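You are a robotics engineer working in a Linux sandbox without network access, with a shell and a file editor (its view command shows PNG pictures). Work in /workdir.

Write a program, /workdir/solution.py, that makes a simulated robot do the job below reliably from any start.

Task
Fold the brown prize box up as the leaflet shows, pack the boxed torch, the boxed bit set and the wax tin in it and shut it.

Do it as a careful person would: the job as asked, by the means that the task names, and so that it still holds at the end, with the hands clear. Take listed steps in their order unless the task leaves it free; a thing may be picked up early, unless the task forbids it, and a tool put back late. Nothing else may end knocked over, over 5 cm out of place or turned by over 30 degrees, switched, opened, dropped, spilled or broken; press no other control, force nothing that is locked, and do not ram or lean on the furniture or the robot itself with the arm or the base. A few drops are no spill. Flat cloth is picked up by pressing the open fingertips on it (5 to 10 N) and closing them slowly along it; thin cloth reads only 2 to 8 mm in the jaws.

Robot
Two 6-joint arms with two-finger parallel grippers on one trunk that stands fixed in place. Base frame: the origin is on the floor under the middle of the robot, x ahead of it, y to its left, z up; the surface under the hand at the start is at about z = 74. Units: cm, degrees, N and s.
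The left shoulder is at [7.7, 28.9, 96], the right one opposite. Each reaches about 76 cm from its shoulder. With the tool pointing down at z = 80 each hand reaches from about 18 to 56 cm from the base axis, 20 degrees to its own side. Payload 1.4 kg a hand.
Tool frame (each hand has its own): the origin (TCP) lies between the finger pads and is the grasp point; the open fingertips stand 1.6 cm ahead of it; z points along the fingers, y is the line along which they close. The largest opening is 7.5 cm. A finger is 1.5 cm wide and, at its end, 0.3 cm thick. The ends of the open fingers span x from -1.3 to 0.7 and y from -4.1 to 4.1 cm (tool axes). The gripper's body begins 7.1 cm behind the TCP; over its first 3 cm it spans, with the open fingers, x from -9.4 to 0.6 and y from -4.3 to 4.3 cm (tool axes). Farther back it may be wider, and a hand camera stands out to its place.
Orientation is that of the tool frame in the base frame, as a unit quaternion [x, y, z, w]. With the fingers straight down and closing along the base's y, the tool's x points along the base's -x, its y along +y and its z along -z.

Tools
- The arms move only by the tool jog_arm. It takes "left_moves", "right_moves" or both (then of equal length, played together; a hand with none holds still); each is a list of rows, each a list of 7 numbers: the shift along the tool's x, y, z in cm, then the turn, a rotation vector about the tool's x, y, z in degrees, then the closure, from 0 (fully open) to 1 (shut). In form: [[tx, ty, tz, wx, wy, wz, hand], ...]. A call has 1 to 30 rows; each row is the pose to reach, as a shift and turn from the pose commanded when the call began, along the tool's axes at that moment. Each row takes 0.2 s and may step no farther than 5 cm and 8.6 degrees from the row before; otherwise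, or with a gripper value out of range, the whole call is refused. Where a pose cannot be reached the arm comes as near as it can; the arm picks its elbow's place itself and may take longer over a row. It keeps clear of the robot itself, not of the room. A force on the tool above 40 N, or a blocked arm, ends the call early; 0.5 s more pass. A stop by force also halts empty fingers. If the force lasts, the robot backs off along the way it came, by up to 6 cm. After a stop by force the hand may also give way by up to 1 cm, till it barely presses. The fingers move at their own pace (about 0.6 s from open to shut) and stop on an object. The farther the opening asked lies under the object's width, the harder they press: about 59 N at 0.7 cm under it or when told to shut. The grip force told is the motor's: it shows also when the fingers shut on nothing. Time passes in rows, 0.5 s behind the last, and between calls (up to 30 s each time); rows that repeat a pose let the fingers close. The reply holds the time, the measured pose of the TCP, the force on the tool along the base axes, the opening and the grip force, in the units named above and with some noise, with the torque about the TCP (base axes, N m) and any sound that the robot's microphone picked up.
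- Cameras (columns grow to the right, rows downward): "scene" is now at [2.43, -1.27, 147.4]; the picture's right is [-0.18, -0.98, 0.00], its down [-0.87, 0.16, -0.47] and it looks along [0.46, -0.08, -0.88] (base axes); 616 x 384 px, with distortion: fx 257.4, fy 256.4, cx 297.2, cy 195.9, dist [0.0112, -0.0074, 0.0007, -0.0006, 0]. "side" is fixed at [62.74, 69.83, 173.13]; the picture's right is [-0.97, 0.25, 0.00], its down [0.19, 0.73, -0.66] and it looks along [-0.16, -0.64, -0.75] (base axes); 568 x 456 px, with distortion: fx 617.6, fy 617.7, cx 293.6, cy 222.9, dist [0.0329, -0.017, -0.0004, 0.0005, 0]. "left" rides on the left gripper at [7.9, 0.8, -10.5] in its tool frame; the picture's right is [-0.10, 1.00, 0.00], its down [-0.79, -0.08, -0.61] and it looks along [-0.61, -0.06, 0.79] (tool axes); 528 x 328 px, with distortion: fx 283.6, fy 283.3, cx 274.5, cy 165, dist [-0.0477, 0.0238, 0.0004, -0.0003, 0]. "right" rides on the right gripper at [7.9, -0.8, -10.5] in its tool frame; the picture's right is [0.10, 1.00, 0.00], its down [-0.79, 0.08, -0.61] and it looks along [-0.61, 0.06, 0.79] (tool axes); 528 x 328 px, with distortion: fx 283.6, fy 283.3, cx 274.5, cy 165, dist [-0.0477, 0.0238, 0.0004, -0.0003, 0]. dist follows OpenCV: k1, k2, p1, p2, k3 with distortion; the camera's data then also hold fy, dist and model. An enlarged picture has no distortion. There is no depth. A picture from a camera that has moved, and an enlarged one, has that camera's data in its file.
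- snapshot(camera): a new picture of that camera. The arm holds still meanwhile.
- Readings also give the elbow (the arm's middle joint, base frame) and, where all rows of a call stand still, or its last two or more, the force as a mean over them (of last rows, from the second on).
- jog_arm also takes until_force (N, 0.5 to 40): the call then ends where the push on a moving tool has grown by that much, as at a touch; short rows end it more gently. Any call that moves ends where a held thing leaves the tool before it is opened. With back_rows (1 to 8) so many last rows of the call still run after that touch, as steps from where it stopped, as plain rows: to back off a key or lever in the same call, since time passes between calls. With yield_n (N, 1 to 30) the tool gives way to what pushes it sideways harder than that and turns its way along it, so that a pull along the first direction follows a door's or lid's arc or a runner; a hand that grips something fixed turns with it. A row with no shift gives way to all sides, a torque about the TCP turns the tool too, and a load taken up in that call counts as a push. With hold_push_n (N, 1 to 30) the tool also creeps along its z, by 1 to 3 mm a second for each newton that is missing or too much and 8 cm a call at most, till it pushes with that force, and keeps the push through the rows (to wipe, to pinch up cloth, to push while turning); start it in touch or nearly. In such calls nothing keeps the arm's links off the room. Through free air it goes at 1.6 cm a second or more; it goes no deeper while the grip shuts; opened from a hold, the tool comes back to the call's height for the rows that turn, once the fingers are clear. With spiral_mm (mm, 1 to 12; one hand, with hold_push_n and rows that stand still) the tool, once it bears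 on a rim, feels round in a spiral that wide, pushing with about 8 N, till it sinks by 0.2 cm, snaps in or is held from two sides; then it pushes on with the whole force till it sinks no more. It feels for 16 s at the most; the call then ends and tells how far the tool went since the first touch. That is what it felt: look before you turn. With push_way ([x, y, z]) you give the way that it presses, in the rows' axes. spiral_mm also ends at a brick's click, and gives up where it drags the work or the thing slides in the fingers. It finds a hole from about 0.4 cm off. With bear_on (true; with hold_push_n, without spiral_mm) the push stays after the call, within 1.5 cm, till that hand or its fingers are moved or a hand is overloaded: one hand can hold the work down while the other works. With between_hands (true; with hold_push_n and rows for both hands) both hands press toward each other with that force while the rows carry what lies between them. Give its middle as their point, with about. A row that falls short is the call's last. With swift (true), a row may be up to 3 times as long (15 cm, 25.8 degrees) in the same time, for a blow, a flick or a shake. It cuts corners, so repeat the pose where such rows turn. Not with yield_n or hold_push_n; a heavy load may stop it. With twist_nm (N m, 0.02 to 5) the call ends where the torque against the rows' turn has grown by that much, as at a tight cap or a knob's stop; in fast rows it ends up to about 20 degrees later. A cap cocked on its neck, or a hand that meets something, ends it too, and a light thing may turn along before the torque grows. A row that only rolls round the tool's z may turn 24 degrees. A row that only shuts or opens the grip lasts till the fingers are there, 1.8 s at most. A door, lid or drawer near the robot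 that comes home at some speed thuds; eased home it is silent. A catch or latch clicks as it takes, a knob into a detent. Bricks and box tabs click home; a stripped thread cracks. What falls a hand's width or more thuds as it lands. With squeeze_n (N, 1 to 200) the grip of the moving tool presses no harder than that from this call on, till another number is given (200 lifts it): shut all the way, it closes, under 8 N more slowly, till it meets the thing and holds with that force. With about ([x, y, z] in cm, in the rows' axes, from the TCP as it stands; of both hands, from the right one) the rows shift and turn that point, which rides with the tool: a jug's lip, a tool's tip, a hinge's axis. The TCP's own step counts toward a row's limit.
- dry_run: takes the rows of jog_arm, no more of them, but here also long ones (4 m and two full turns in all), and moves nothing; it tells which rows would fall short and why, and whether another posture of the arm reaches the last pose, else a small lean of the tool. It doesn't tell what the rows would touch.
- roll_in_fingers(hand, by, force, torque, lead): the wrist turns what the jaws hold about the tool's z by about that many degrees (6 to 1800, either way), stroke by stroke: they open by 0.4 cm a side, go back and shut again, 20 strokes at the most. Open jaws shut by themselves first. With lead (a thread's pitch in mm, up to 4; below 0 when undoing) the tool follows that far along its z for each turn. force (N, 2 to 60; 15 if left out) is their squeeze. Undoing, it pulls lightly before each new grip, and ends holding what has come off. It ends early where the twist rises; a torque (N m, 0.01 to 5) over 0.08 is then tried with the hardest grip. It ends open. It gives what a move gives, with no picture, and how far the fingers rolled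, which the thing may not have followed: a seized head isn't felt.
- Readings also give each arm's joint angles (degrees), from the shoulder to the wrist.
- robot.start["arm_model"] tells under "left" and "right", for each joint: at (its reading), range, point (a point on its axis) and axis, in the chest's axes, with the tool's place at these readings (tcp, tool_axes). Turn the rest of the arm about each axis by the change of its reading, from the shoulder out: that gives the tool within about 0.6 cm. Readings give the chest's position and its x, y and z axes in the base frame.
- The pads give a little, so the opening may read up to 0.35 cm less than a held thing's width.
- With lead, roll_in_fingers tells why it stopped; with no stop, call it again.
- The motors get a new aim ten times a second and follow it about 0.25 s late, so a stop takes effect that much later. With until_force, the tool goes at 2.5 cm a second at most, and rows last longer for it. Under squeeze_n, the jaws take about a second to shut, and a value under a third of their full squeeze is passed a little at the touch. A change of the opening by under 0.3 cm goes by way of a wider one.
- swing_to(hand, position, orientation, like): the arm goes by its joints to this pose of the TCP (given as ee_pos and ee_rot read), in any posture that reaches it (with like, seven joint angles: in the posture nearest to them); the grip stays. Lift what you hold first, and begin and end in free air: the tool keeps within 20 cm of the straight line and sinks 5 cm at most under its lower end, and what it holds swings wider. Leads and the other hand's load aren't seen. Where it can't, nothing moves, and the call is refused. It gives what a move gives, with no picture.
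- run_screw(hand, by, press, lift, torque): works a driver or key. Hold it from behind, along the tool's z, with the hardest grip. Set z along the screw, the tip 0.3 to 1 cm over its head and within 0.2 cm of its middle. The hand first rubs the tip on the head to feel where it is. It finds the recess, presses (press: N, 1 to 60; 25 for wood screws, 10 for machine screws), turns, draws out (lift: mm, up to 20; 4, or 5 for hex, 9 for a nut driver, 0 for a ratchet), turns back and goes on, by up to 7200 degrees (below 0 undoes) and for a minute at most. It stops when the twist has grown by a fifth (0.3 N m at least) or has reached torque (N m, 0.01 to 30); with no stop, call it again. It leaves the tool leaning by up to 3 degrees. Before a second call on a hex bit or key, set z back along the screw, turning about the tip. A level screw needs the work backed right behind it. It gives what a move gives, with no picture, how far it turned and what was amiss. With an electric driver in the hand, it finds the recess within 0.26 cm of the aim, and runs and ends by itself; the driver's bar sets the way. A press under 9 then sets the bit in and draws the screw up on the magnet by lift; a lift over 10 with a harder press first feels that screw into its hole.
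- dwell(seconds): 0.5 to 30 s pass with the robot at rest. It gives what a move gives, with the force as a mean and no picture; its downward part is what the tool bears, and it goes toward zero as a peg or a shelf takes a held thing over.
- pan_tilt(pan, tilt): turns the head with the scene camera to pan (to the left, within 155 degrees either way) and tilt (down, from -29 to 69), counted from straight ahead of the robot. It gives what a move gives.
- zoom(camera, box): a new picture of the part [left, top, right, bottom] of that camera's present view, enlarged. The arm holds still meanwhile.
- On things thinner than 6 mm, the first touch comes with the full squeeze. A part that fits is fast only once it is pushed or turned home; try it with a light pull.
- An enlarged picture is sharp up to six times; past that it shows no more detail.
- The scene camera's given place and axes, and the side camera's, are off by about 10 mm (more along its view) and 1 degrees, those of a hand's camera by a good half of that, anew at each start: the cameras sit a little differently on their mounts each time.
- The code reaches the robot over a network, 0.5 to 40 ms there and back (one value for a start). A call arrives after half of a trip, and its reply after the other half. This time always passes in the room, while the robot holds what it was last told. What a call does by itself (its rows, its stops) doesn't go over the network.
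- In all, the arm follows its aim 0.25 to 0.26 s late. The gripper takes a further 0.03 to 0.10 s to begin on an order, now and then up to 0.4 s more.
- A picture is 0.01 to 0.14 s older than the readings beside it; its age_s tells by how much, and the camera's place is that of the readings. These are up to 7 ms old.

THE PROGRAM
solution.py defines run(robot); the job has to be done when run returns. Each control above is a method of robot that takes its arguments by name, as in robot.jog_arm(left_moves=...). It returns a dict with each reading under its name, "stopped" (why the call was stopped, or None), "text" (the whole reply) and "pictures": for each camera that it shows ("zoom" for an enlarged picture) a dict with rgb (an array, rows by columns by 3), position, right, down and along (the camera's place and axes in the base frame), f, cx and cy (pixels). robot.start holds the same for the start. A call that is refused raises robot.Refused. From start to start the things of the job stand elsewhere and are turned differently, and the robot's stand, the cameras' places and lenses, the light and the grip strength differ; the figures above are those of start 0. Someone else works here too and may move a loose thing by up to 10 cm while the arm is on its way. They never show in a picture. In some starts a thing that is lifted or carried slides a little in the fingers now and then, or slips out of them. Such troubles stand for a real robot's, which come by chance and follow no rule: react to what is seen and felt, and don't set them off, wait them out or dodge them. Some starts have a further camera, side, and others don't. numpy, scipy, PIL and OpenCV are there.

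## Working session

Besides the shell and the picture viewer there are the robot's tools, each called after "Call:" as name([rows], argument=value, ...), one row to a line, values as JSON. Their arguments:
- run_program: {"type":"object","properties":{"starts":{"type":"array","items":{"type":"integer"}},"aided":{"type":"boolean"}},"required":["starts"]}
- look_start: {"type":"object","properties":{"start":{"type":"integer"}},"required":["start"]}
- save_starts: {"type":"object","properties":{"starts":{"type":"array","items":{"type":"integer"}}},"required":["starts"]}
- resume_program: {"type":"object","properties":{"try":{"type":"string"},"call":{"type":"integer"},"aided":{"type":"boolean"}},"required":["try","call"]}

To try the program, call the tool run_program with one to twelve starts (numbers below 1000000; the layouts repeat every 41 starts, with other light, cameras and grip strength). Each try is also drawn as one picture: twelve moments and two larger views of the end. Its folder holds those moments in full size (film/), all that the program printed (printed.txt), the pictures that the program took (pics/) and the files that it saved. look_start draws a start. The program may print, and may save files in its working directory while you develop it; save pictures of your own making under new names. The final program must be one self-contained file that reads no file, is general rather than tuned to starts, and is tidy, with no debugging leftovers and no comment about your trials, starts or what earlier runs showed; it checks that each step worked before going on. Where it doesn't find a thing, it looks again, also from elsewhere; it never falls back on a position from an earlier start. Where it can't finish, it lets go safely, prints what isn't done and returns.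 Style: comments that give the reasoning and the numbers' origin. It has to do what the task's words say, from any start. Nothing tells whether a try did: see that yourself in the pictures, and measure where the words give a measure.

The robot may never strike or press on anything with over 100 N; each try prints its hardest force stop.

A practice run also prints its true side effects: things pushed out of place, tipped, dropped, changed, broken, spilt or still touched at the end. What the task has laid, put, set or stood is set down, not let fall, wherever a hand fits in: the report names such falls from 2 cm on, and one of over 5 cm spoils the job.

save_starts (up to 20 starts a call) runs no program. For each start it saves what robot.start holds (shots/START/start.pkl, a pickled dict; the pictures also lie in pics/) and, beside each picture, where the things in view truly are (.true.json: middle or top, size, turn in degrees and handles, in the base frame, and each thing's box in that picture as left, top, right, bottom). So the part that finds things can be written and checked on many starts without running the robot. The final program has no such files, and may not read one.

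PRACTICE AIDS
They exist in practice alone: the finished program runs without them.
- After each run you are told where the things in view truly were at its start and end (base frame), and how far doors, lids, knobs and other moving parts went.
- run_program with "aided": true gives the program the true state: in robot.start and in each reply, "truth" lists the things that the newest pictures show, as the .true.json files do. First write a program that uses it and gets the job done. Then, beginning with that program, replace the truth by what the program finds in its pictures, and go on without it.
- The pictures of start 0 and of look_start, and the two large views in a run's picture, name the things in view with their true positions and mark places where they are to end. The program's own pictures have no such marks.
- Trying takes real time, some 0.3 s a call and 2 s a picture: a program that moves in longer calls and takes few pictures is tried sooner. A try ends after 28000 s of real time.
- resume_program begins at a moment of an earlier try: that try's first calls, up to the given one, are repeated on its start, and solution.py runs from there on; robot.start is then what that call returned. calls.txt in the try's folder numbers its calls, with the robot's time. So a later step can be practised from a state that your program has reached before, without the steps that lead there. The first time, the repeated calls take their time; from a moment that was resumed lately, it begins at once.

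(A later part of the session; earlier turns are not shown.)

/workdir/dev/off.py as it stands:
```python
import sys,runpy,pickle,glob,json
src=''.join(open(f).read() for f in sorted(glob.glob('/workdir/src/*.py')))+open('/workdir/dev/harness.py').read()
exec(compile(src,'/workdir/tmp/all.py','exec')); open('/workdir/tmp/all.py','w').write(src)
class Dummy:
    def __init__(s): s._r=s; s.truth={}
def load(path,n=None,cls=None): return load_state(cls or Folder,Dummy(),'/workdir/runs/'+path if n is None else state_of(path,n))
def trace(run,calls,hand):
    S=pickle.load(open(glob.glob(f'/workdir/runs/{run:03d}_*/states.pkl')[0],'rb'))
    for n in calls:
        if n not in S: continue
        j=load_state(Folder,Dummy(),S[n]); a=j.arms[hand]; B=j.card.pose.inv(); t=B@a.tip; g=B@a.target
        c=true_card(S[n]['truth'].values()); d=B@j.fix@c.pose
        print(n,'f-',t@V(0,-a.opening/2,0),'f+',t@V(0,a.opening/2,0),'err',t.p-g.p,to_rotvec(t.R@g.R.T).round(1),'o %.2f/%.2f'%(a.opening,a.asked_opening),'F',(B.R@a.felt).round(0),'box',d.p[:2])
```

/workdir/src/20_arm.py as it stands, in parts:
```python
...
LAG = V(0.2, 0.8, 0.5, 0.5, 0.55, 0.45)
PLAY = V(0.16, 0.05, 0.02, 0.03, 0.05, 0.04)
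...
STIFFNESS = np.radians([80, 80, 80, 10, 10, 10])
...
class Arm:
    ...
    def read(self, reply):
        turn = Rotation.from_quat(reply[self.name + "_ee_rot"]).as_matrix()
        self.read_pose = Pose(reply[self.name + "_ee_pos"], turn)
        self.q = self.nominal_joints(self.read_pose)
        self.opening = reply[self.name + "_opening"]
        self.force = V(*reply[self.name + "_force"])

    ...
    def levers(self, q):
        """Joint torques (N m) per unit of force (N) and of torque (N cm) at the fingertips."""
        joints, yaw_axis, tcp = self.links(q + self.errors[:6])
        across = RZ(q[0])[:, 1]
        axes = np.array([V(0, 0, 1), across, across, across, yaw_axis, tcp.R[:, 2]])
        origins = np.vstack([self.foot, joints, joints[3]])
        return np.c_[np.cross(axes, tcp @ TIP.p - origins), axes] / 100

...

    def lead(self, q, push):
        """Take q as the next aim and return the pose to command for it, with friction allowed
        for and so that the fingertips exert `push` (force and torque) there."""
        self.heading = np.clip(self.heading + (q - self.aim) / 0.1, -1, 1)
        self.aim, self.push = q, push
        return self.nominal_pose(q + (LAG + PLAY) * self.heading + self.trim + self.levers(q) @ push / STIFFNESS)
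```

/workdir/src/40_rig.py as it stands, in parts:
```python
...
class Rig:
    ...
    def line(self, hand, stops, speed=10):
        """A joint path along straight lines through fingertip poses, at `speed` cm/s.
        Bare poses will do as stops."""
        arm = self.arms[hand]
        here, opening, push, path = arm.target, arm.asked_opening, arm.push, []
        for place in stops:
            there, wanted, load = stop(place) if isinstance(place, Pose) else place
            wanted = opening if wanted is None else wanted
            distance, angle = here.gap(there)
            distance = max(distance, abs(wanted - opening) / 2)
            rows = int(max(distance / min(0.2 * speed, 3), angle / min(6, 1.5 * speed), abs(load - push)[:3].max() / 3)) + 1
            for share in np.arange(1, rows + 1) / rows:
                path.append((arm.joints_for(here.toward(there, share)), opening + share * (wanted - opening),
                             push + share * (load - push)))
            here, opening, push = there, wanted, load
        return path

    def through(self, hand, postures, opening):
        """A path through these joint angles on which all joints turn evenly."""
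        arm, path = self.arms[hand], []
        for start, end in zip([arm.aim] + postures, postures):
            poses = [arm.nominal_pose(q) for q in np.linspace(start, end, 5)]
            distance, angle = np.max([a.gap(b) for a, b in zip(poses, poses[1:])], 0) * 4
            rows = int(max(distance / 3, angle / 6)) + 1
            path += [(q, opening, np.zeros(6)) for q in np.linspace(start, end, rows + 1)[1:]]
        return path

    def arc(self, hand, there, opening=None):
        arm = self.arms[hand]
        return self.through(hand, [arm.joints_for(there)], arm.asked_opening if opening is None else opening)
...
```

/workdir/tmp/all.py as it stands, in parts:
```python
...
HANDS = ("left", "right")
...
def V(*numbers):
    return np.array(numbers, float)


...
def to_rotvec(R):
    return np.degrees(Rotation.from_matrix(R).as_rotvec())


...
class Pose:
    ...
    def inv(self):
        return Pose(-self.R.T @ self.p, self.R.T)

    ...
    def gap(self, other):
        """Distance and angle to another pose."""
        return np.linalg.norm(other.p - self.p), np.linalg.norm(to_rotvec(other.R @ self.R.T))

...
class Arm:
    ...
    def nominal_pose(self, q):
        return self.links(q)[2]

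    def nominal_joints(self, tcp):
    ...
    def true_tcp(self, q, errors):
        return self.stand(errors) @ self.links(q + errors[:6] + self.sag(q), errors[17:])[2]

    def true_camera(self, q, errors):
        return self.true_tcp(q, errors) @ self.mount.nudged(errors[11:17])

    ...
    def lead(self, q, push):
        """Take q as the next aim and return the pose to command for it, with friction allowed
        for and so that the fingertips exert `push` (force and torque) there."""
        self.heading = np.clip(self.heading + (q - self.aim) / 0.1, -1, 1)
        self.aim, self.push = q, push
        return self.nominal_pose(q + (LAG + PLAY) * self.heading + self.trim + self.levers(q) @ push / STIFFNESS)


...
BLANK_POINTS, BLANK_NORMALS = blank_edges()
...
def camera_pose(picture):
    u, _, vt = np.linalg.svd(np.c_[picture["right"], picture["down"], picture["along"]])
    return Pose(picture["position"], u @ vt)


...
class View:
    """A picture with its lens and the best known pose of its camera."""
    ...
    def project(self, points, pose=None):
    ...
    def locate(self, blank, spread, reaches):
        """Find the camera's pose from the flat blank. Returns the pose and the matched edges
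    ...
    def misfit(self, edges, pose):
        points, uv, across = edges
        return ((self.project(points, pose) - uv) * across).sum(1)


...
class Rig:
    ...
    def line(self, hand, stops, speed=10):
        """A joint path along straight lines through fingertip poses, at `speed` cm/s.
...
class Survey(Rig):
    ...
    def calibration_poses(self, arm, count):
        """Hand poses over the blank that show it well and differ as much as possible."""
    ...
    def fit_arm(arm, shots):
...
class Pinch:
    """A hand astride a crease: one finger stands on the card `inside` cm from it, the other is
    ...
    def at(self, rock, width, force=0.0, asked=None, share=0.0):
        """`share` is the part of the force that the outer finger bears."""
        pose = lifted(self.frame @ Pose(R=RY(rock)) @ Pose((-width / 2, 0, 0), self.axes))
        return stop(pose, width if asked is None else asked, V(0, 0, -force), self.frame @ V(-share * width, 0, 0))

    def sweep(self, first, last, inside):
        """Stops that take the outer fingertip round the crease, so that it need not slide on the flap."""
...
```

View /workdir/tmp/m.png

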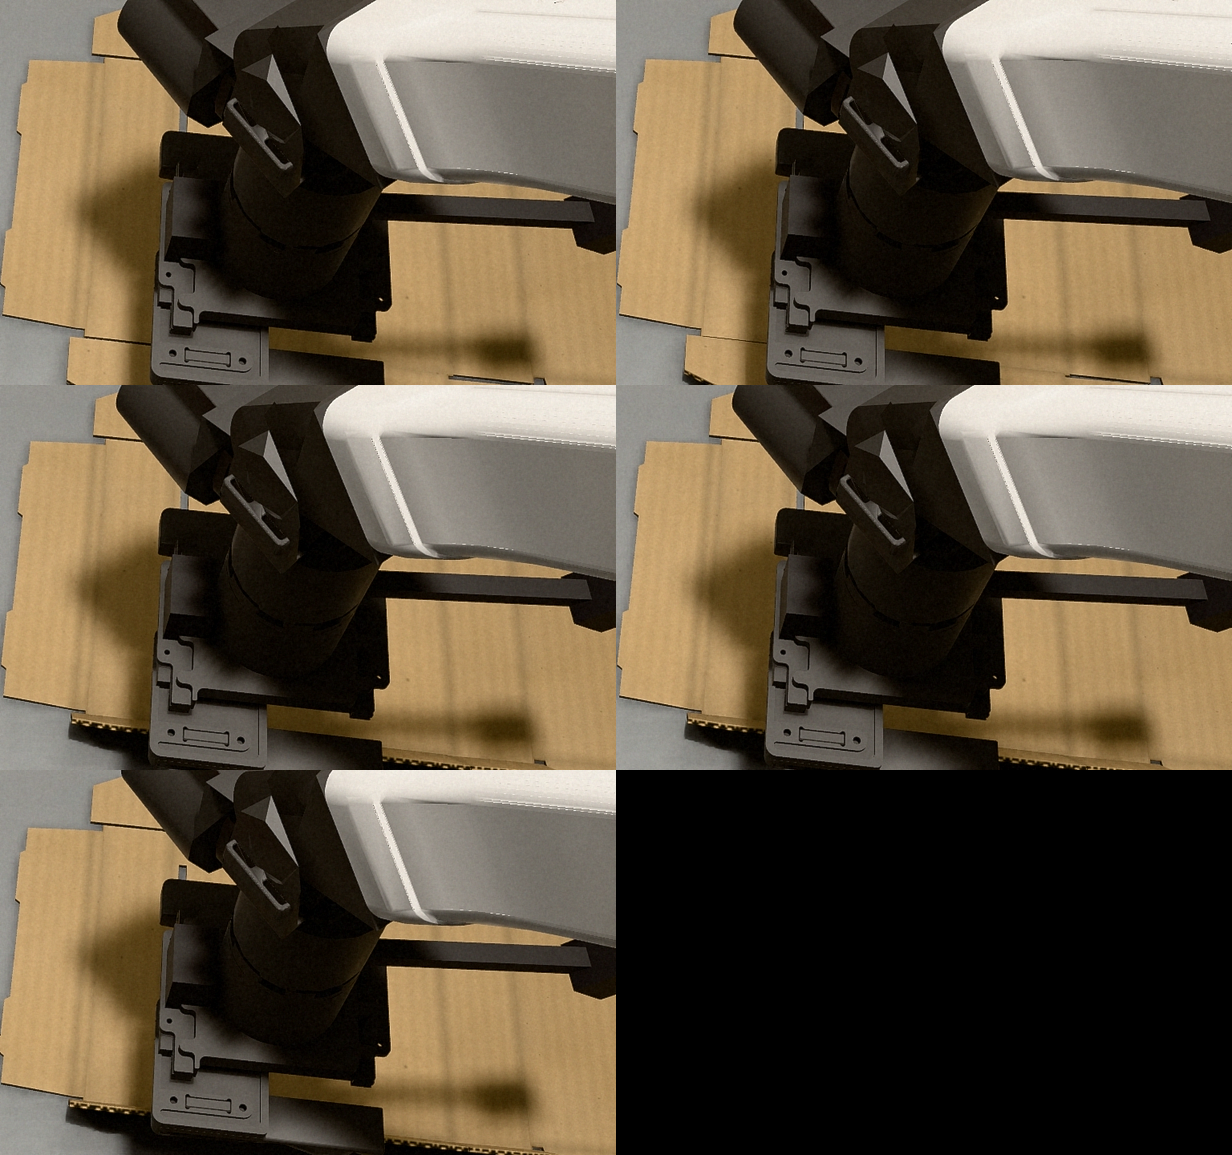

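```bash
cd /workdir; ls runs/010_start16 runs/009_start2 runs/009_start7 runs/009_start16; ls runs/010_start16/pics/*.png | tr '\n' ' '; ls runs/009_start2/pics/*.png | wc -l;  ls runs/009_start7/pics/*.png | wc -l; cat runs/010_start16/pics/$(ls runs/010_start16/pics | grep left.json | tail -1); echo; cat runs/010_start16/pics/000_left.json; cat runs/010_start16/printed.txt | head -20; for r in 005_start16 005_start2 005_start5 006_start2 007_start2 008_start16; do echo $r $(ls runs/$r/pics/*left.png | wc -l) $(ls runs/$r/pics/*right.png | wc -l) $(ls runs/$r | grep pkl); done
```

```text
runs/009_start16:
calls.txt
film
film.png
log.pkl
pics
printed.txt
solution.py

runs/009_start2:
calls.txt
film
film.png
log.pkl
pics
printed.txt
solution.py

runs/009_start7:
calls.txt
film
film.png
log.pkl
pics
printed.txt
solution.py

runs/010_start16:
calls.txt
ck_cal.pkl
film
film.png
pics
printed.txt
solution.py
runs/010_start16/pics/000_left.png runs/010_start16/pics/000_right.png runs/010_start16/pics/000_scene.png runs/010_start16/pics/000_side.png runs/010_start16/pics/005_scene.png runs/010_start16/pics/006_zoom.png runs/010_start16/pics/009_left.png runs/010_start16/pics/011_left.png runs/010_start16/pics/014_left.png runs/010_start16/pics/016_left.png runs/010_start16/pics/019_left.png runs/010_start16/pics/021_left.png runs/010_start16/pics/024_left.png runs/010_start16/pics/028_left.png runs/010_start16/pics/030_left.png runs/010_start16/pics/033_left.png runs/010_start16/pics/036_left.png runs/010_start16/pics/038_left.png runs/010_start16/pics/042_right.png runs/010_start16/pics/045_right.png runs/010_start16/pics/047_right.png runs/010_start16/pics/050_right.png runs/010_start16/pics/052_right.png runs/010_start16/pics/055_right.png runs/010_start16/pics/057_right.png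 runs/010_start16/pics/061_right.png runs/010_start16/pics/064_right.png runs/010_start16/pics/066_right.png runs/010_start16/pics/069_right.png runs/010_start16/pics/071_right.png 85
85
{"position": [43.43, 17.41, 95.36], "right": [0.9377, -0.3472, -0.011], "down": [-0.0745, -0.2322, 0.9698], "along": [-0.3392, -0.9086, -0.2437], "f": 283.6, "cx": 274.5, "cy": 165.0, "fy": 283.3, "dist": [-0.0477, 0.0238, 0.0004, -0.0003, 0], "model": "radial", "age_s": 0.039}
{"position": [20.46, 18.76, 112.13], "right": [0.0991, 0.995, -0.0146], "down": [0.7904, -0.0699, 0.6086], "along": [0.6045, -0.0718, -0.7934], "f": 283.6, "cx": 274.5, "cy": 165.0, "fy": 283.3, "dist": [-0.0477, 0.0238, 0.0004, -0.0003, 0], "model": "radial", "age_s": 0.046}[ 39.05 -12.12  74.  ] 4.0 [ 0.68 -0.48  0.19] /workdir/runs/010_start16 True
left 174 0.28; left 132 1.88; left 96 2.39; left 63 3.63; left 142 9.27; left 88 11.57; left 96 13.36; left 134 14.25; left 63 14.32; left 92 14.02; left 192 13.18; left 183 12.52; 
 [ 1.15  0.06  1.13  5.22 -0.5  -4.43  0.39 -0.72 -0.56 -0.38 -0.63  0.37 -0.27 -0.41 -0.39  0.06 -0.04 -0.02 -0.03]
right 161 0.18; right 83 0.33; right 155 0.44; right 95 0.42; right 138 0.38; right 154 0.37; right 122 0.36; right 138 0.35; right 128 0.36; right 117 0.38; right 124 0.38; right 71 0.38; 
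 [ 2.26  0.03  1.11  0.94 -2.72 -1.27  0.25 -0.7  -0.24  0.04 -0.62  0.59  0.07 -0.7   0.35 -0.14 -0.04  0.04  0.08]
== checkpoint cal call 58 t 114.3
155.58221673965454
005_start16 1 1
005_start2 37 1
005_start5 1 1
006_start2 2 2
007_start2 2 2
008_start16 2 2
```

```bash
cd /workdir; cat >> dev/off.py <<'EOF'
from PIL import Image
def pic(f):
    d=json.load(open(f[:-4]+'.json')); d['rgb']=np.array(Image.open(f).convert('RGB')); return d
def save(ims,cols=2,scale=1,out='/workdir/tmp/m.png'):
    ims=[cv2.resize(i,None,fx=scale,fy=scale,interpolation=cv2.INTER_AREA) for i in ims]; h=max(i.shape[0] for i in ims); w=max(i.shape[1] for i in ims)
    M=np.zeros((h*((len(ims)-1)//cols+1),w*cols,3),np.uint8)
    for k,i in enumerate(ims): M[k//cols*h:k//cols*h+i.shape[0],k%cols*w:k%cols*w+i.shape[1]]=i if i.ndim==3 else i[...,None]
    cv2.imwrite(out,M[...,::-1])
def dots(im,uv,c):
    for u in uv:
        if abs(u).max()<3000: cv2.circle(im,(int(u[0]*8),int(u[1]*8)),8,c,-1,cv2.LINE_AA,3)
EOF
cat > tmp/c.py <<'EOF'
import sys;sys.path.insert(0,'dev')
from off import *
j=load('010_start16/ck_cal.pkl'); a=j.arms['left']; ims=[]
for f in sorted(glob.glob('runs/010_start16/pics/*_left.png'))[1:]:
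    p=pic(f); q=a.nominal_joints(camera_pose(p)@a.mount.inv()); v=View(p,a.true_camera(q,a.errors))
    pose,e=v.locate(j.box,(1,2),(12,6,3,3)); print(q.round(),len(e[0]),v.misfit(e,v.pose).std().round(2),round(v.cast,2))
    im=v.rgb.copy(); dots(im,v.project(j.box@BLANK_POINTS),(255,0,0)); dots(im,e[1],(0,255,0)); ims.append(im)
save(ims,3,0.8)
EOF
python tmp/c.py
```

```text
[-50.  33.  90.  30.  -6.  -6.] 174 1.5 1.3
[-29.  59.  31.  73. -29. -20.] 8 3.53 1.25
[-61.  17. 100.  65.  30. -85.] 95 0.61 1.19
[-60.  53.  54.  59.  32. -95.] 126 1.51 1.25
[ -22.   24.  125.    9.  -45. -105.] 142 1.02 1.21
[ -49.   41.  122.  -37.  -35. -109.] 88 2.26 1.22
[-53. -12. 150. -11.  17. -87.] 96 0.49 1.24
[-73.  72.  29.  71.  31.  72.] 134 3.2 1.19
[-75.  52.  76.   3.  29.  79.] 63 1.84 1.34
[-59.  22. 137. -32.  36. 100.] 93 0.9 1.19
[-30.   4. 147. -23. -32.  73.] 192 0.38 1.26
[-27.  29.  83.  63. -38.  76.] 182 0.83 1.28
```

View /workdir/tmp/m.png

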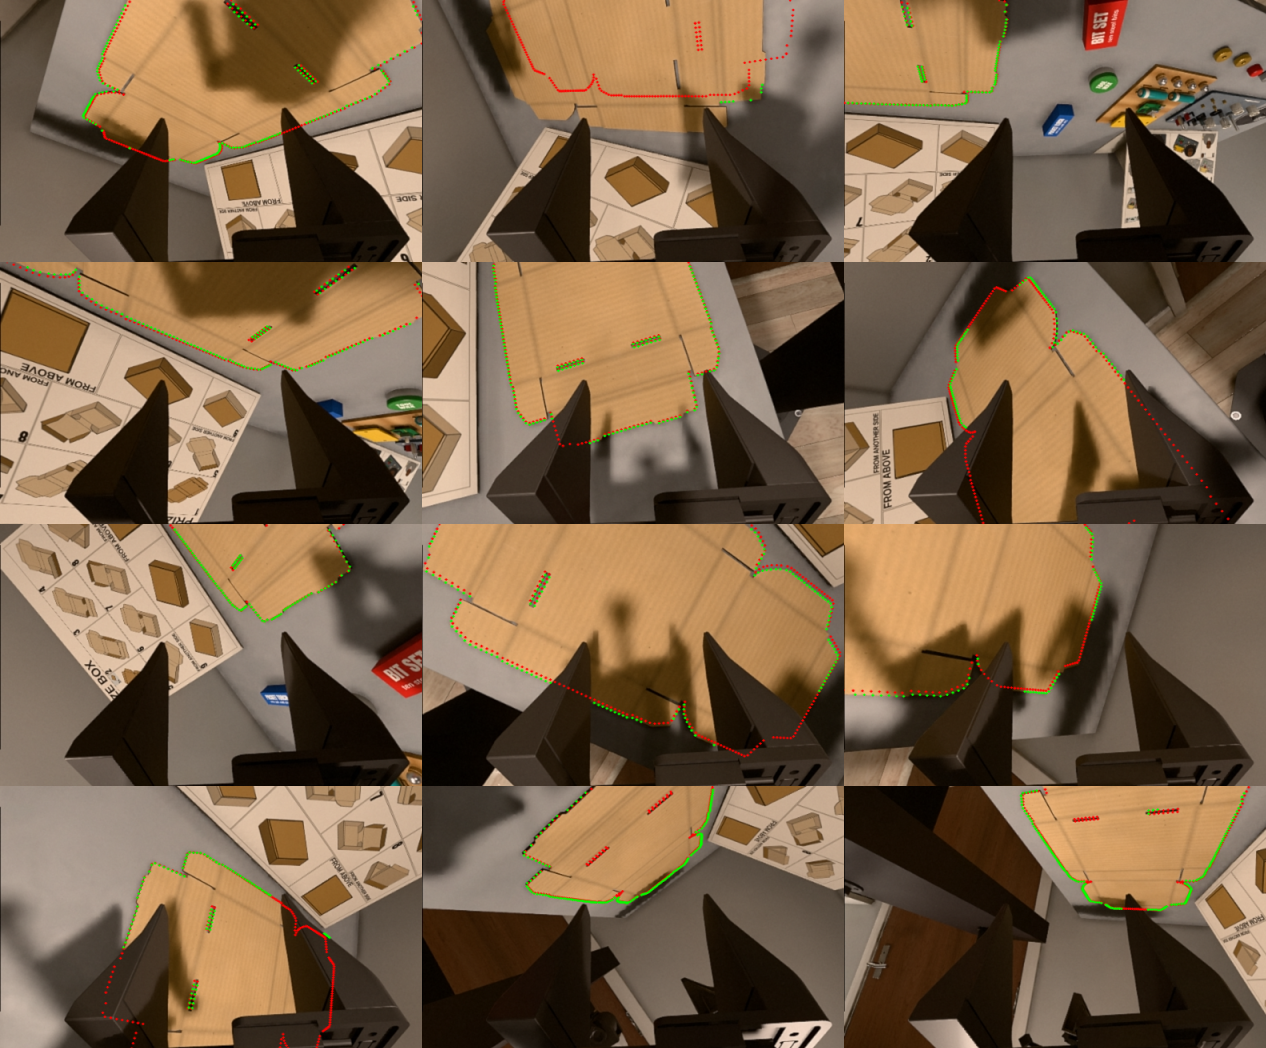

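```bash
cd /workdir; cat > tmp/c.py <<'EOF'
import sys;sys.path.insert(0,'dev')
from off import *
j=load('010_start16/ck_cal.pkl'); a=j.arms['left']; ims=[]
p=pic('runs/010_start16/pics/011_left.png'); print(p['age_s'],p['position']); tcp=camera_pose(p)@a.mount.inv(); q=a.nominal_joints(tcp); v=View(p,a.true_camera(q,a.errors))
print(q,a.nominal_pose(q).gap(tcp))
pose,e=v.locate(j.box,(3,6),(60,60,40,40,30,20,12,6,3,3)); print(len(e[0]),pose.p-v.pose.p,to_rotvec(pose.R@v.pose.R.T))
r=least_squares(lambda d:v.misfit(e,a.true_camera(q+d,a.errors)),np.zeros(6)); print(r.x,r.fun.std())
a.errors*=0
print(j.calibration_poses(a,12).round())
EOF
python tmp/c.py; head -16 runs/010_start16/calls.txt; python -c "
import pickle;s=pickle.load(open('/workdir/shots/16/start.pkl','rb'));print(s['arm_model']['left']); print(s.keys())"
```

```text
0.026 [38.81, 4.88, 101.14]
[-28.98  59.31  31.48  73.4  -28.65 -19.94] (np.float64(8.379058453350832e-15), np.float64(1.3694078868017178e-14))
132 [-1.23  0.49 -2.01] [ 2.92  5.47 -0.32]
[-0.23 -2.27 11.64 -2.99 -0.    0.1 ] 0.1762721877997359
[[ -50.   33.   89.   29.   -6.   -6.]
 [ -29.   60.   31.   77.  -28.  -20.]
 [ -61.   17.  100.   65.   30.  -85.]
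 [ -61.   53.   55.   59.   32.  -94.]
 [ -22.   25.  125.    9.  -45. -105.]
 [ -50.   41.  121.  -36.  -35. -109.]
 [ -52.  -11.  150.  -12.   16.  -87.]
 [ -73.   70.   31.   69.   31.   72.]
 [ -75.   52.   75.    3.   28.   79.]
 [ -58.   22.  137.  -32.   35.  101.]
 [ -30.    5.  147.  -23.  -32.   73.]
 [ -27.   29.   84.   62.  -38.   76.]]
1 1.8 s jog_arm
2 4.3 s jog_arm
3 5.4 s pan_tilt
4 5.4 s snapshot
5 5.8 s zoom
6 12.0 s jog_arm
7 12.0 s snapshot
8 14.6 s jog_arm
9 14.6 s snapshot
10 18.4 s jog_arm
11 18.4 s snapshot
12 21.0 s jog_arm
13 21.0 s snapshot
14 25.2 s jog_arm
15 25.2 s snapshot
16 27.8 s jog_arm
{'at': [23.95, 5.27, 0.0, 90.7, 83.98, 89.19, 23.86], 'range': [[-148.0, 173.0], [-88.0, 118.0], [0.0, 0.0], [2.0, 175.0], [-88.0, 88.0], [2.0, 178.0], [-118.0, 118.0]], 'point': [[6.0, 30.0, -4.09], [7.83, 29.19, 0.0], [7.83, 29.19, 0.0], [10.04, 28.2, 26.29], [32.88, 18.06, 29.71], [36.5, 16.45, 22.31], [32.87, 18.01, 18.78]], 'axis': [[0.0, 0.0, -1.0], [0.406, 0.9139, 0.0], [0.0, 0.0, 0.0], [0.406, 0.9139, 0.0], [0.406, 0.9139, 0.0], [0.9139, -0.406, 0.0009], [0.005, 0.0133, 0.9999]], 'slides': [False, False, False, False, False, False, False], 'tcp': [28.4, 17.84, 5.7], 'tool_axes': [[-1.0, 0.0016, 0.005], [0.0015, 0.9999, -0.0133], [-0.005, -0.0133, -0.9999]]}
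dict_keys(['stopped', 'text', 'time', 'left_ee_pos', 'left_ee_rot', 'left_force', 'left_torque', 'left_opening', 'left_gripper_force', 'left_joint angles', 'left_elbow', 'right_ee_pos', 'right_ee_rot', 'right_force', 'right_torque', 'right_opening', 'right_gripper_force', 'right_joint angles', 'right_elbow', 'chest position', 'chest axes', 'head pan, tilt', 'pictures', 'arm_model'])
```

```bash
cd /workdir; cat > tmp/c.py <<'EOF'
import sys;sys.path.insert(0,'dev')
from off import *
j=load('010_start16/ck_cal.pkl'); a=j.arms['left']; shots=[]; old=a.errors.copy()
for f in sorted(glob.glob('runs/010_start16/pics/*_left.png'))[1:]:
    p=pic(f); q=a.nominal_joints(camera_pose(p)@a.mount.inv()); v=View(p,a.true_camera(q,a.errors))
    pose,e=v.locate(j.box,(1,2),(12,6,3,3))
    if len(e[0])>50: shots.append((v,e,q))
j.fit_arm(a,shots); print(a.errors); print([v.misfit(e,a.true_camera(q,a.errors)).std().round(2).item() for v,e,q in shots])
k=load(30,103); q=k.arms['left'].q; print(a.true_tcp(q,a.errors).p-a.true_tcp(q,old).p)
e1=a.errors.copy()
for h in HANDS:
  a=j.arms[h]; shots=[]; e1=a.errors.copy()
  for f in sorted(glob.glob(f'runs/009_start16/pics/*_{h}.png'))[1:]:
    p=pic(f); q=a.nominal_joints(camera_pose(p)@a.mount.inv()); v=View(p,a.true_camera(q,a.errors))
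    pose,e=v.locate(j.box,(1,2),(30,20,12,6,3,3)); shots.append((v,e,q))
  print([(len(e[0]),np.sqrt((v.misfit(e,v.pose)**2).mean()).round(1).item(),int(q[2])) for v,e,q in shots])
  j.fit_arm(a,shots); print(a.errors)
  q=load(30,103 if h=='left' else 96).arms[h].q; print('tip change',a.true_tcp(q,a.errors).p-a.true_tcp(q,e1).p)
EOF
python tmp/c.py
```

```text
left 182 0.8; [ 1.25 -0.21  1.9   4.84 -0.53 -4.4   0.73 -1.01 -0.43 -0.42 -0.69  0.4  -0.2  -0.39 -0.23 -0.01 -0.05 -0.15 -0.11]
[0.55, 0.51, 0.88, 0.66, 0.87, 0.29, 0.88, 0.83, 1.1, 0.38, 0.69]
[ 0.17 -0.03  0.09]
[(178, 0.9, 96), (131, 0.6, 37), (153, 3.6, 31), (144, 1.9, 63), (132, 2.5, 62), (154, 1.7, 84), (153, 1.0, 112), (126, 0.8, 111), (169, 0.8, 81), (185, 1.3, 82), (199, 0.5, 106), (182, 0.5, 86), (136, 2.5, 80), (230, 1.4, 109), (123, 1.9, 110), (149, 0.8, 107), (189, 0.6, 37), (145, 0.9, 55), (143, 1.8, 60), (166, 1.0, 62), (142, 2.7, 78), (122, 0.9, 129), (91, 1.5, 110), (123, 1.2, 66), (139, 0.8, 51), (201, 1.1, 117), (121, 1.0, 53), (204, 0.8, 115), (111, 1.1, 61), (236, 1.2, 84), (149, 1.6, 73), (217, 1.3, 101), (210, 0.6, 102), (83, 0.6, 41), (193, 1.6, 78), (149, 0.8, 117), (116, 1.0, 52), (119, 1.5, 52), (120, 1.3, 52), (130, 1.4, 52)]
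left 130 1.01; [ 0.88 -0.84  1.92  4.97 -0.62 -4.69  0.73 -0.72 -0.57 -0.05 -0.77  0.4  -0.2  -0.25 -0.17  0.12 -0.05 -0.14  0.  ]
tip change [-0.02 -0.03  0.21]
[(142, 1.7, 80), (165, 0.6, 90), (77, 2.7, 111), (148, 1.4, 80), (124, 2.7, 91), (112, 2.6, 115), (102, 1.4, 91), (95, 0.7, 121), (88, 1.2, 106), (185, 0.5, 105), (96, 2.6, 112), (191, 1.2, 71), (158, 0.8, 98), (172, 1.0, 120), (139, 1.0, 93), (87, 0.8, 103), (81, 1.1, 82), (110, 2.7, 120), (130, 1.5, 137), (108, 2.5, 104), (57, 1.6, 135), (179, 2.5, 132), (130, 2.4, 137), (156, 1.0, 112), (92, 1.1, 74), (109, 1.8, 130), (89, 1.7, 93), (124, 2.7, 85), (144, 1.8, 87), (139, 0.5, 131), (163, 0.9, 113), (147, 1.5, 99), (122, 3.1, 94), (66, 1.7, 102), (104, 2.5, 89), (148, 2.3, 129), (104, 1.4, 128), (102, 1.3, 128), (106, 1.9, 128), (107, 1.5, 128)]
right 107 0.64; [ 2.3  -0.22  1.77  0.4  -2.77 -1.28  0.49 -0.61 -0.12  0.11 -0.65  0.76  0.04 -0.67  0.36 -0.21 -0.04  0.04  0.07]
tip change [0.15 0.04 0.09]
```

```bash
cd /workdir; python - <<'EOF'
import json,glob,numpy as np
for n in range(20):
    T={}
    for f in glob.glob(f'/workdir/shots/{n}/pics/*.true.json'):
        for t in json.load(open(f))['things']: T[t['name']]=t
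    s=''
    for k in ('boxed torch','boxed bit set','wax tin'):
        t=T.get(k)
        if t:
            x,y=t['centre'][:2]; b=np.degrees(np.arctan2(y-30,x-6)); s+=f"  {k[-5:]} ({x:.0f},{y:.0f}) d{np.hypot(x-6,y-30):.0f}"+(f" rel{(t['yaw']-b+90)%180-90:.0f}" if 'tin' not in k else '')
        else: s+='  -'
    print(n,s)
print({k:(t['size'],t['centre']) for k,t in T.items() if 'prize' not in k})
EOF
```

```text
0   torch (52,11) d50 rel-38  t set (43,14) d41 rel-36  x tin (29,3) d36
1   torch (44,28) d38 rel-18  t set (41,17) d37 rel-27  x tin (53,16) d49
2   torch (53,19) d48 rel64  t set (34,15) d31 rel46  x tin (23,13) d24
3   torch (60,13) d57 rel8  t set (49,13) d46 rel-68  x tin (38,16) d35
4   torch (57,26) d52 rel18  t set (50,18) d46 rel-6  x tin (36,25) d30
5   torch (58,15) d54 rel61  t set (43,15) d40 rel15  x tin (45,5) d46
6   torch (61,22) d56 rel-18  t set (44,15) d41 rel-46  x tin (33,22) d28
7   torch (53,11) d51 rel0  t set (39,14) d37 rel55  x tin (58,20) d53
8   torch (54,19) d49 rel30  t set (41,28) d35 rel-70  x tin (56,27) d50
9   torch (65,-20) d77 rel-46  t set (54,-22) d71 rel30  x tin (42,-10) d54
10   torch (42,11) d41 rel29  t set (53,22) d48 rel88  x tin (54,10) d52
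11   torch (35,24) d29 rel77  t set (52,20) d47 rel-14  x tin (37,9) d38
12   torch (49,20) d44 rel23  t set (48,9) d47 rel-51  x tin (38,5) d41
13   torch (55,20) d50 rel26  t set (43,22) d38 rel-31  x tin (42,14) d40
14   torch (50,17) d46 rel-4  t set (49,26) d43 rel-81  x tin (28,23) d24
15   torch (51,28) d45 rel-33  t set (40,26) d35 rel-63  x tin (32,18) d28
16   torch (55,19) d50 rel14  t set (30,15) d28 rel57  x tin (40,22) d35
17   torch (66,15) d62 rel-18  t set (42,14) d39 rel-11  x tin (52,18) d47
18   torch (44,18) d40 rel26  t set (51,8) d50 rel-75  x tin (59,17) d54
19   torch (54,17) d50 rel-21  t set (42,9) d41 rel81  x tin (33,6) d36
{'boxed torch': ([9.8, 3.2, 2.6], [53.9, 16.6, 75.3]), 'boxed bit set': ([6.6, 4.2, 2.0], [41.5, 9.3, 75.0]), 'wax tin': ([4.7, 4.7, 2.0], [32.8, 5.8, 75.0]), 'steel ball': ([1.6, 1.6, 1.6], [37.3, 35.0, 75.9]), 'teal cell': ([6.5, 1.8, 1.8], [41.5, 28.8, 75.7]), 'thumb nut': ([2.5, 2.5, 1.3], [30.2, 34.5, 74.6]), 'control board': ([5.8, 3.6, 2.2], [46.4, 33.0, 76.8])}
```

```bash
cd /workdir; cat > tmp/c.py <<'EOF'
import sys;sys.path.insert(0,'dev')
from off import *
for run,calls,h in ((29,(63,78,88,89,90,95),'right'),(30,(95,96),'right'),(30,(103,106,108),'left')):
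    for n in calls:
        a=load(run,n).arms[h]; print(run,n,np.round(a.commanded.gap(a.read_pose),1),a.nominal_joints(a.commanded)-a.q,a.force,a.q.round())
j=load(30,108); a=j.arms['left']
for facing in (-90,90):
  for tilt in (-24,24):
    p=Pinch(j.card.crease['far side'],4*np.sign(j.card.crease['far side'].R[1,1]),facing,tilt,3.01)
    if p.at(14,3.5)[0].gap(a.target)[1]<3:
        path=j.line('left',p.sweep(100,131,2.1),2); k=load(30,109).arms['left']
        for q,o,push in path:
            c=a.lead(q,push); print(np.round(c.gap(a.nominal_pose(q)),1),a.nominal_joints(c)-q,q.round())
        print(k.q,k.force)
EOF
python tmp/c.py
```

```text
29 63 [4.2 6.9] [-0.4   5.21  1.88 -1.98  4.67 -0.31] [-3.3  0.6 22.2] [ 43.  30. 123.  24.   2. -48.]
29 78 [5.1 5.9] [ -0.44   5.43   1.18 -11.2    1.63  -2.51] [-3.3 -0.3 21.9] [ 34.  46.  96.  57.  15. -59.]
29 88 [4.6 4.3] [-0.27  5.45  1.33 -9.64  1.65 -2.25] [-5.2 -3.6 23.4] [ 35.  44.  99.  53.  14. -57.]
29 89 [6.4 9.5] [ -0.46   5.26   0.7  -14.14   0.3   -3.21] [-5.8 -2.3 21.3] [ 33.  52.  87.  65.  18. -61.]
29 90 [ 7.2 11.3] [ -0.73   5.38   0.34 -15.69  -1.06  -3.48] [-9.3 -3.2 24.3] [ 32.  54.  84.  66.  17. -62.]
29 95 [ 7.9 12.6] [ -0.73   5.35   0.87 -17.52  -1.17  -3.3 ] [-6.  -2.  23.1] [ 32.  55.  81.  71.  18. -63.]
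30 95 [4.5 8.2] [-0.4   5.5   2.1  -2.63  6.52 -1.51] [-0.4  0.8 22. ] [ 39.  35. 113.  36.   7. -52.]
30 96 [6.6 9.5] [ -0.58   5.6    0.71 -14.37   1.27  -3.37] [-6.5 -2.2 22.6] [ 32.  53.  84.  65.  16. -61.]
30 103 [12.  16.6] [-0.12  7.72  4.46  4.04  3.99  0.24] [ 3.8 -1.1 20.8] [-40.  72.  42.  45. -19.  49.]
30 106 [12.  17.1] [-0.3   7.1   4.93  4.37  5.23  0.71] [ 4.6 -2.6 20.6] [-42.  63.  60.  31. -13.  48.]
30 108 [13.9 21.5] [-0.22  7.06  5.44  8.88  0.8  -0.74] [ 4.5 -4.1 19.7] [-46.  54.  79.  16.  -5.  47.]
[15.7 24.6] [-0.36  7.86  5.66 11.09 -0.17 -0.53] [-46.  52.  82.  11.  -3.  48.]
[16.2 25.9] [-0.36  7.85  5.71 12.29 -1.27 -0.77] [-47.  51.  86.   6.  -1.  48.]
[16.8 27.1] [-0.36  7.84  5.75 13.43 -2.33 -1.17] [-49.  50.  89.   2.   2.  48.]
[17.2 28.3] [-0.36  7.83  5.78 14.5  -3.36 -1.57] [-50.  49.  93.  -2.   4.  49.]
[17.6 29.1] [-0.36  7.81  5.79 15.31 -4.17 -1.88] [-50.  48.  95.  -6.   7.  49.]
[17.7 29.4] [-0.36  7.8   5.78 15.55 -4.44 -2.01] [-51.  48.  96.  -6.   7.  49.]
[-50.53  48.19  96.22  -7.92   7.67  49.88] [1.6 1.1 2.3]
```

```bash
cd /workdir; python - <<'EOF'
s=open('src/20_arm.py').read()
s=s.replace('''        self.aim, self.push = q, push
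        return self.nominal_pose(q + (LAG + PLAY) * self.heading + self.trim + self.levers(q) @ push / STIFFNESS)''','''        self.aim, self.push = q, push
        return self.nominal_pose(q + (LAG + PLAY) * self.heading + self.trim + self.strain(q, push))''')
s=s.replace('''    def lead(self''','''    def strain(self, q, push):
        """How far the command must lie beyond q for this push. It is kept within 13 cm and
        21 degrees, since much more makes the robot take the arm for blocked."""
        if not push.any():
            return push
        strain = self.levers(q) @ push / STIFFNESS
        return strain / max(1, *(self.nominal_pose(q).gap(self.nominal_pose(q + strain)) / V(13, 21)))

    def lead(self''')
open('src/20_arm.py','w').write(s+'\n')

s=open('src/40_rig.py').read()
a=s.index("    def through"); b=s.index("    def arc")
s=s[:a]+'''    def through(self, hand, postures, opening):
        """A path through these joint angles on which all joints turn evenly, easing in and out."""
        arm, path = self.arms[hand], []
        for start, end in zip([arm.aim] + postures, postures):
            poses = [arm.nominal_pose(q) for q in np.linspace(start, end, 5)]
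            distance, angle = np.max([a.gap(b) for a, b in zip(poses, poses[1:])], 0) * 4
            rows = int(max(distance / 4.2, angle / 7.2)) + 1
            for share in np.minimum((np.arange(rows + 1) + 0.4) / rows, 1):
                path.append((start + share * (end - start), opening, np.zeros(6)))
        return path

'''+s[b:]
s=s.replace("abs(load - push)[:3].max() / 3)) + 1","\n                           abs(load - push)[:3].max() / 3.6)) + 1").replace("1.5 * speed), \n","1.5 * speed),\n")
open('src/40_rig.py','w').write(s)

s=open('src/25_card.py').read()
s+='''


class Item:
    """A thing to pack: its length, width and height, its hue in degrees, and the pose of its middle."""

    def __init__(self, name, size, hue):
        self.name, self.size, self.hue = name, V(*size), hue
        self.round = size[0] == size[1]
        self.pose = None

    def distance(self, points):
        local = abs(self.pose.inv() @ points)
        if self.round:
            local = np.c_[np.hypot(local[:, 0], local[:, 1]), 0 * local[:, 1], local[:, 2]]
        return np.linalg.norm(np.maximum(local - self.size / 2, 0), axis=1)


ITEMS = [("boxed torch", (9.8, 3.2, 2.6), 220), ("boxed bit set", (6.6, 4.2, 2.0), 0), ("wax tin", (4.7, 4.7, 2.0), 130)]
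'''
open('src/25_card.py','w').write(s)
EOF
grep -n "rows = int" -A2 src/40_rig.py
```

```text
84:            rows = int(max(distance / min(0.2 * speed, 3), angle / min(6, 1.5 * speed),
85-                           abs(load - push)[:3].max() / 3.6)) + 1
86-            for share in np.arange(1, rows + 1) / rows:
--
98:            rows = int(max(distance / 4.2, angle / 7.2)) + 1
99-            for share in np.minimum((np.arange(rows + 1) + 0.4) / rows, 1):
100-                path.append((start + share * (end - start), opening, np.zeros(6)))
```

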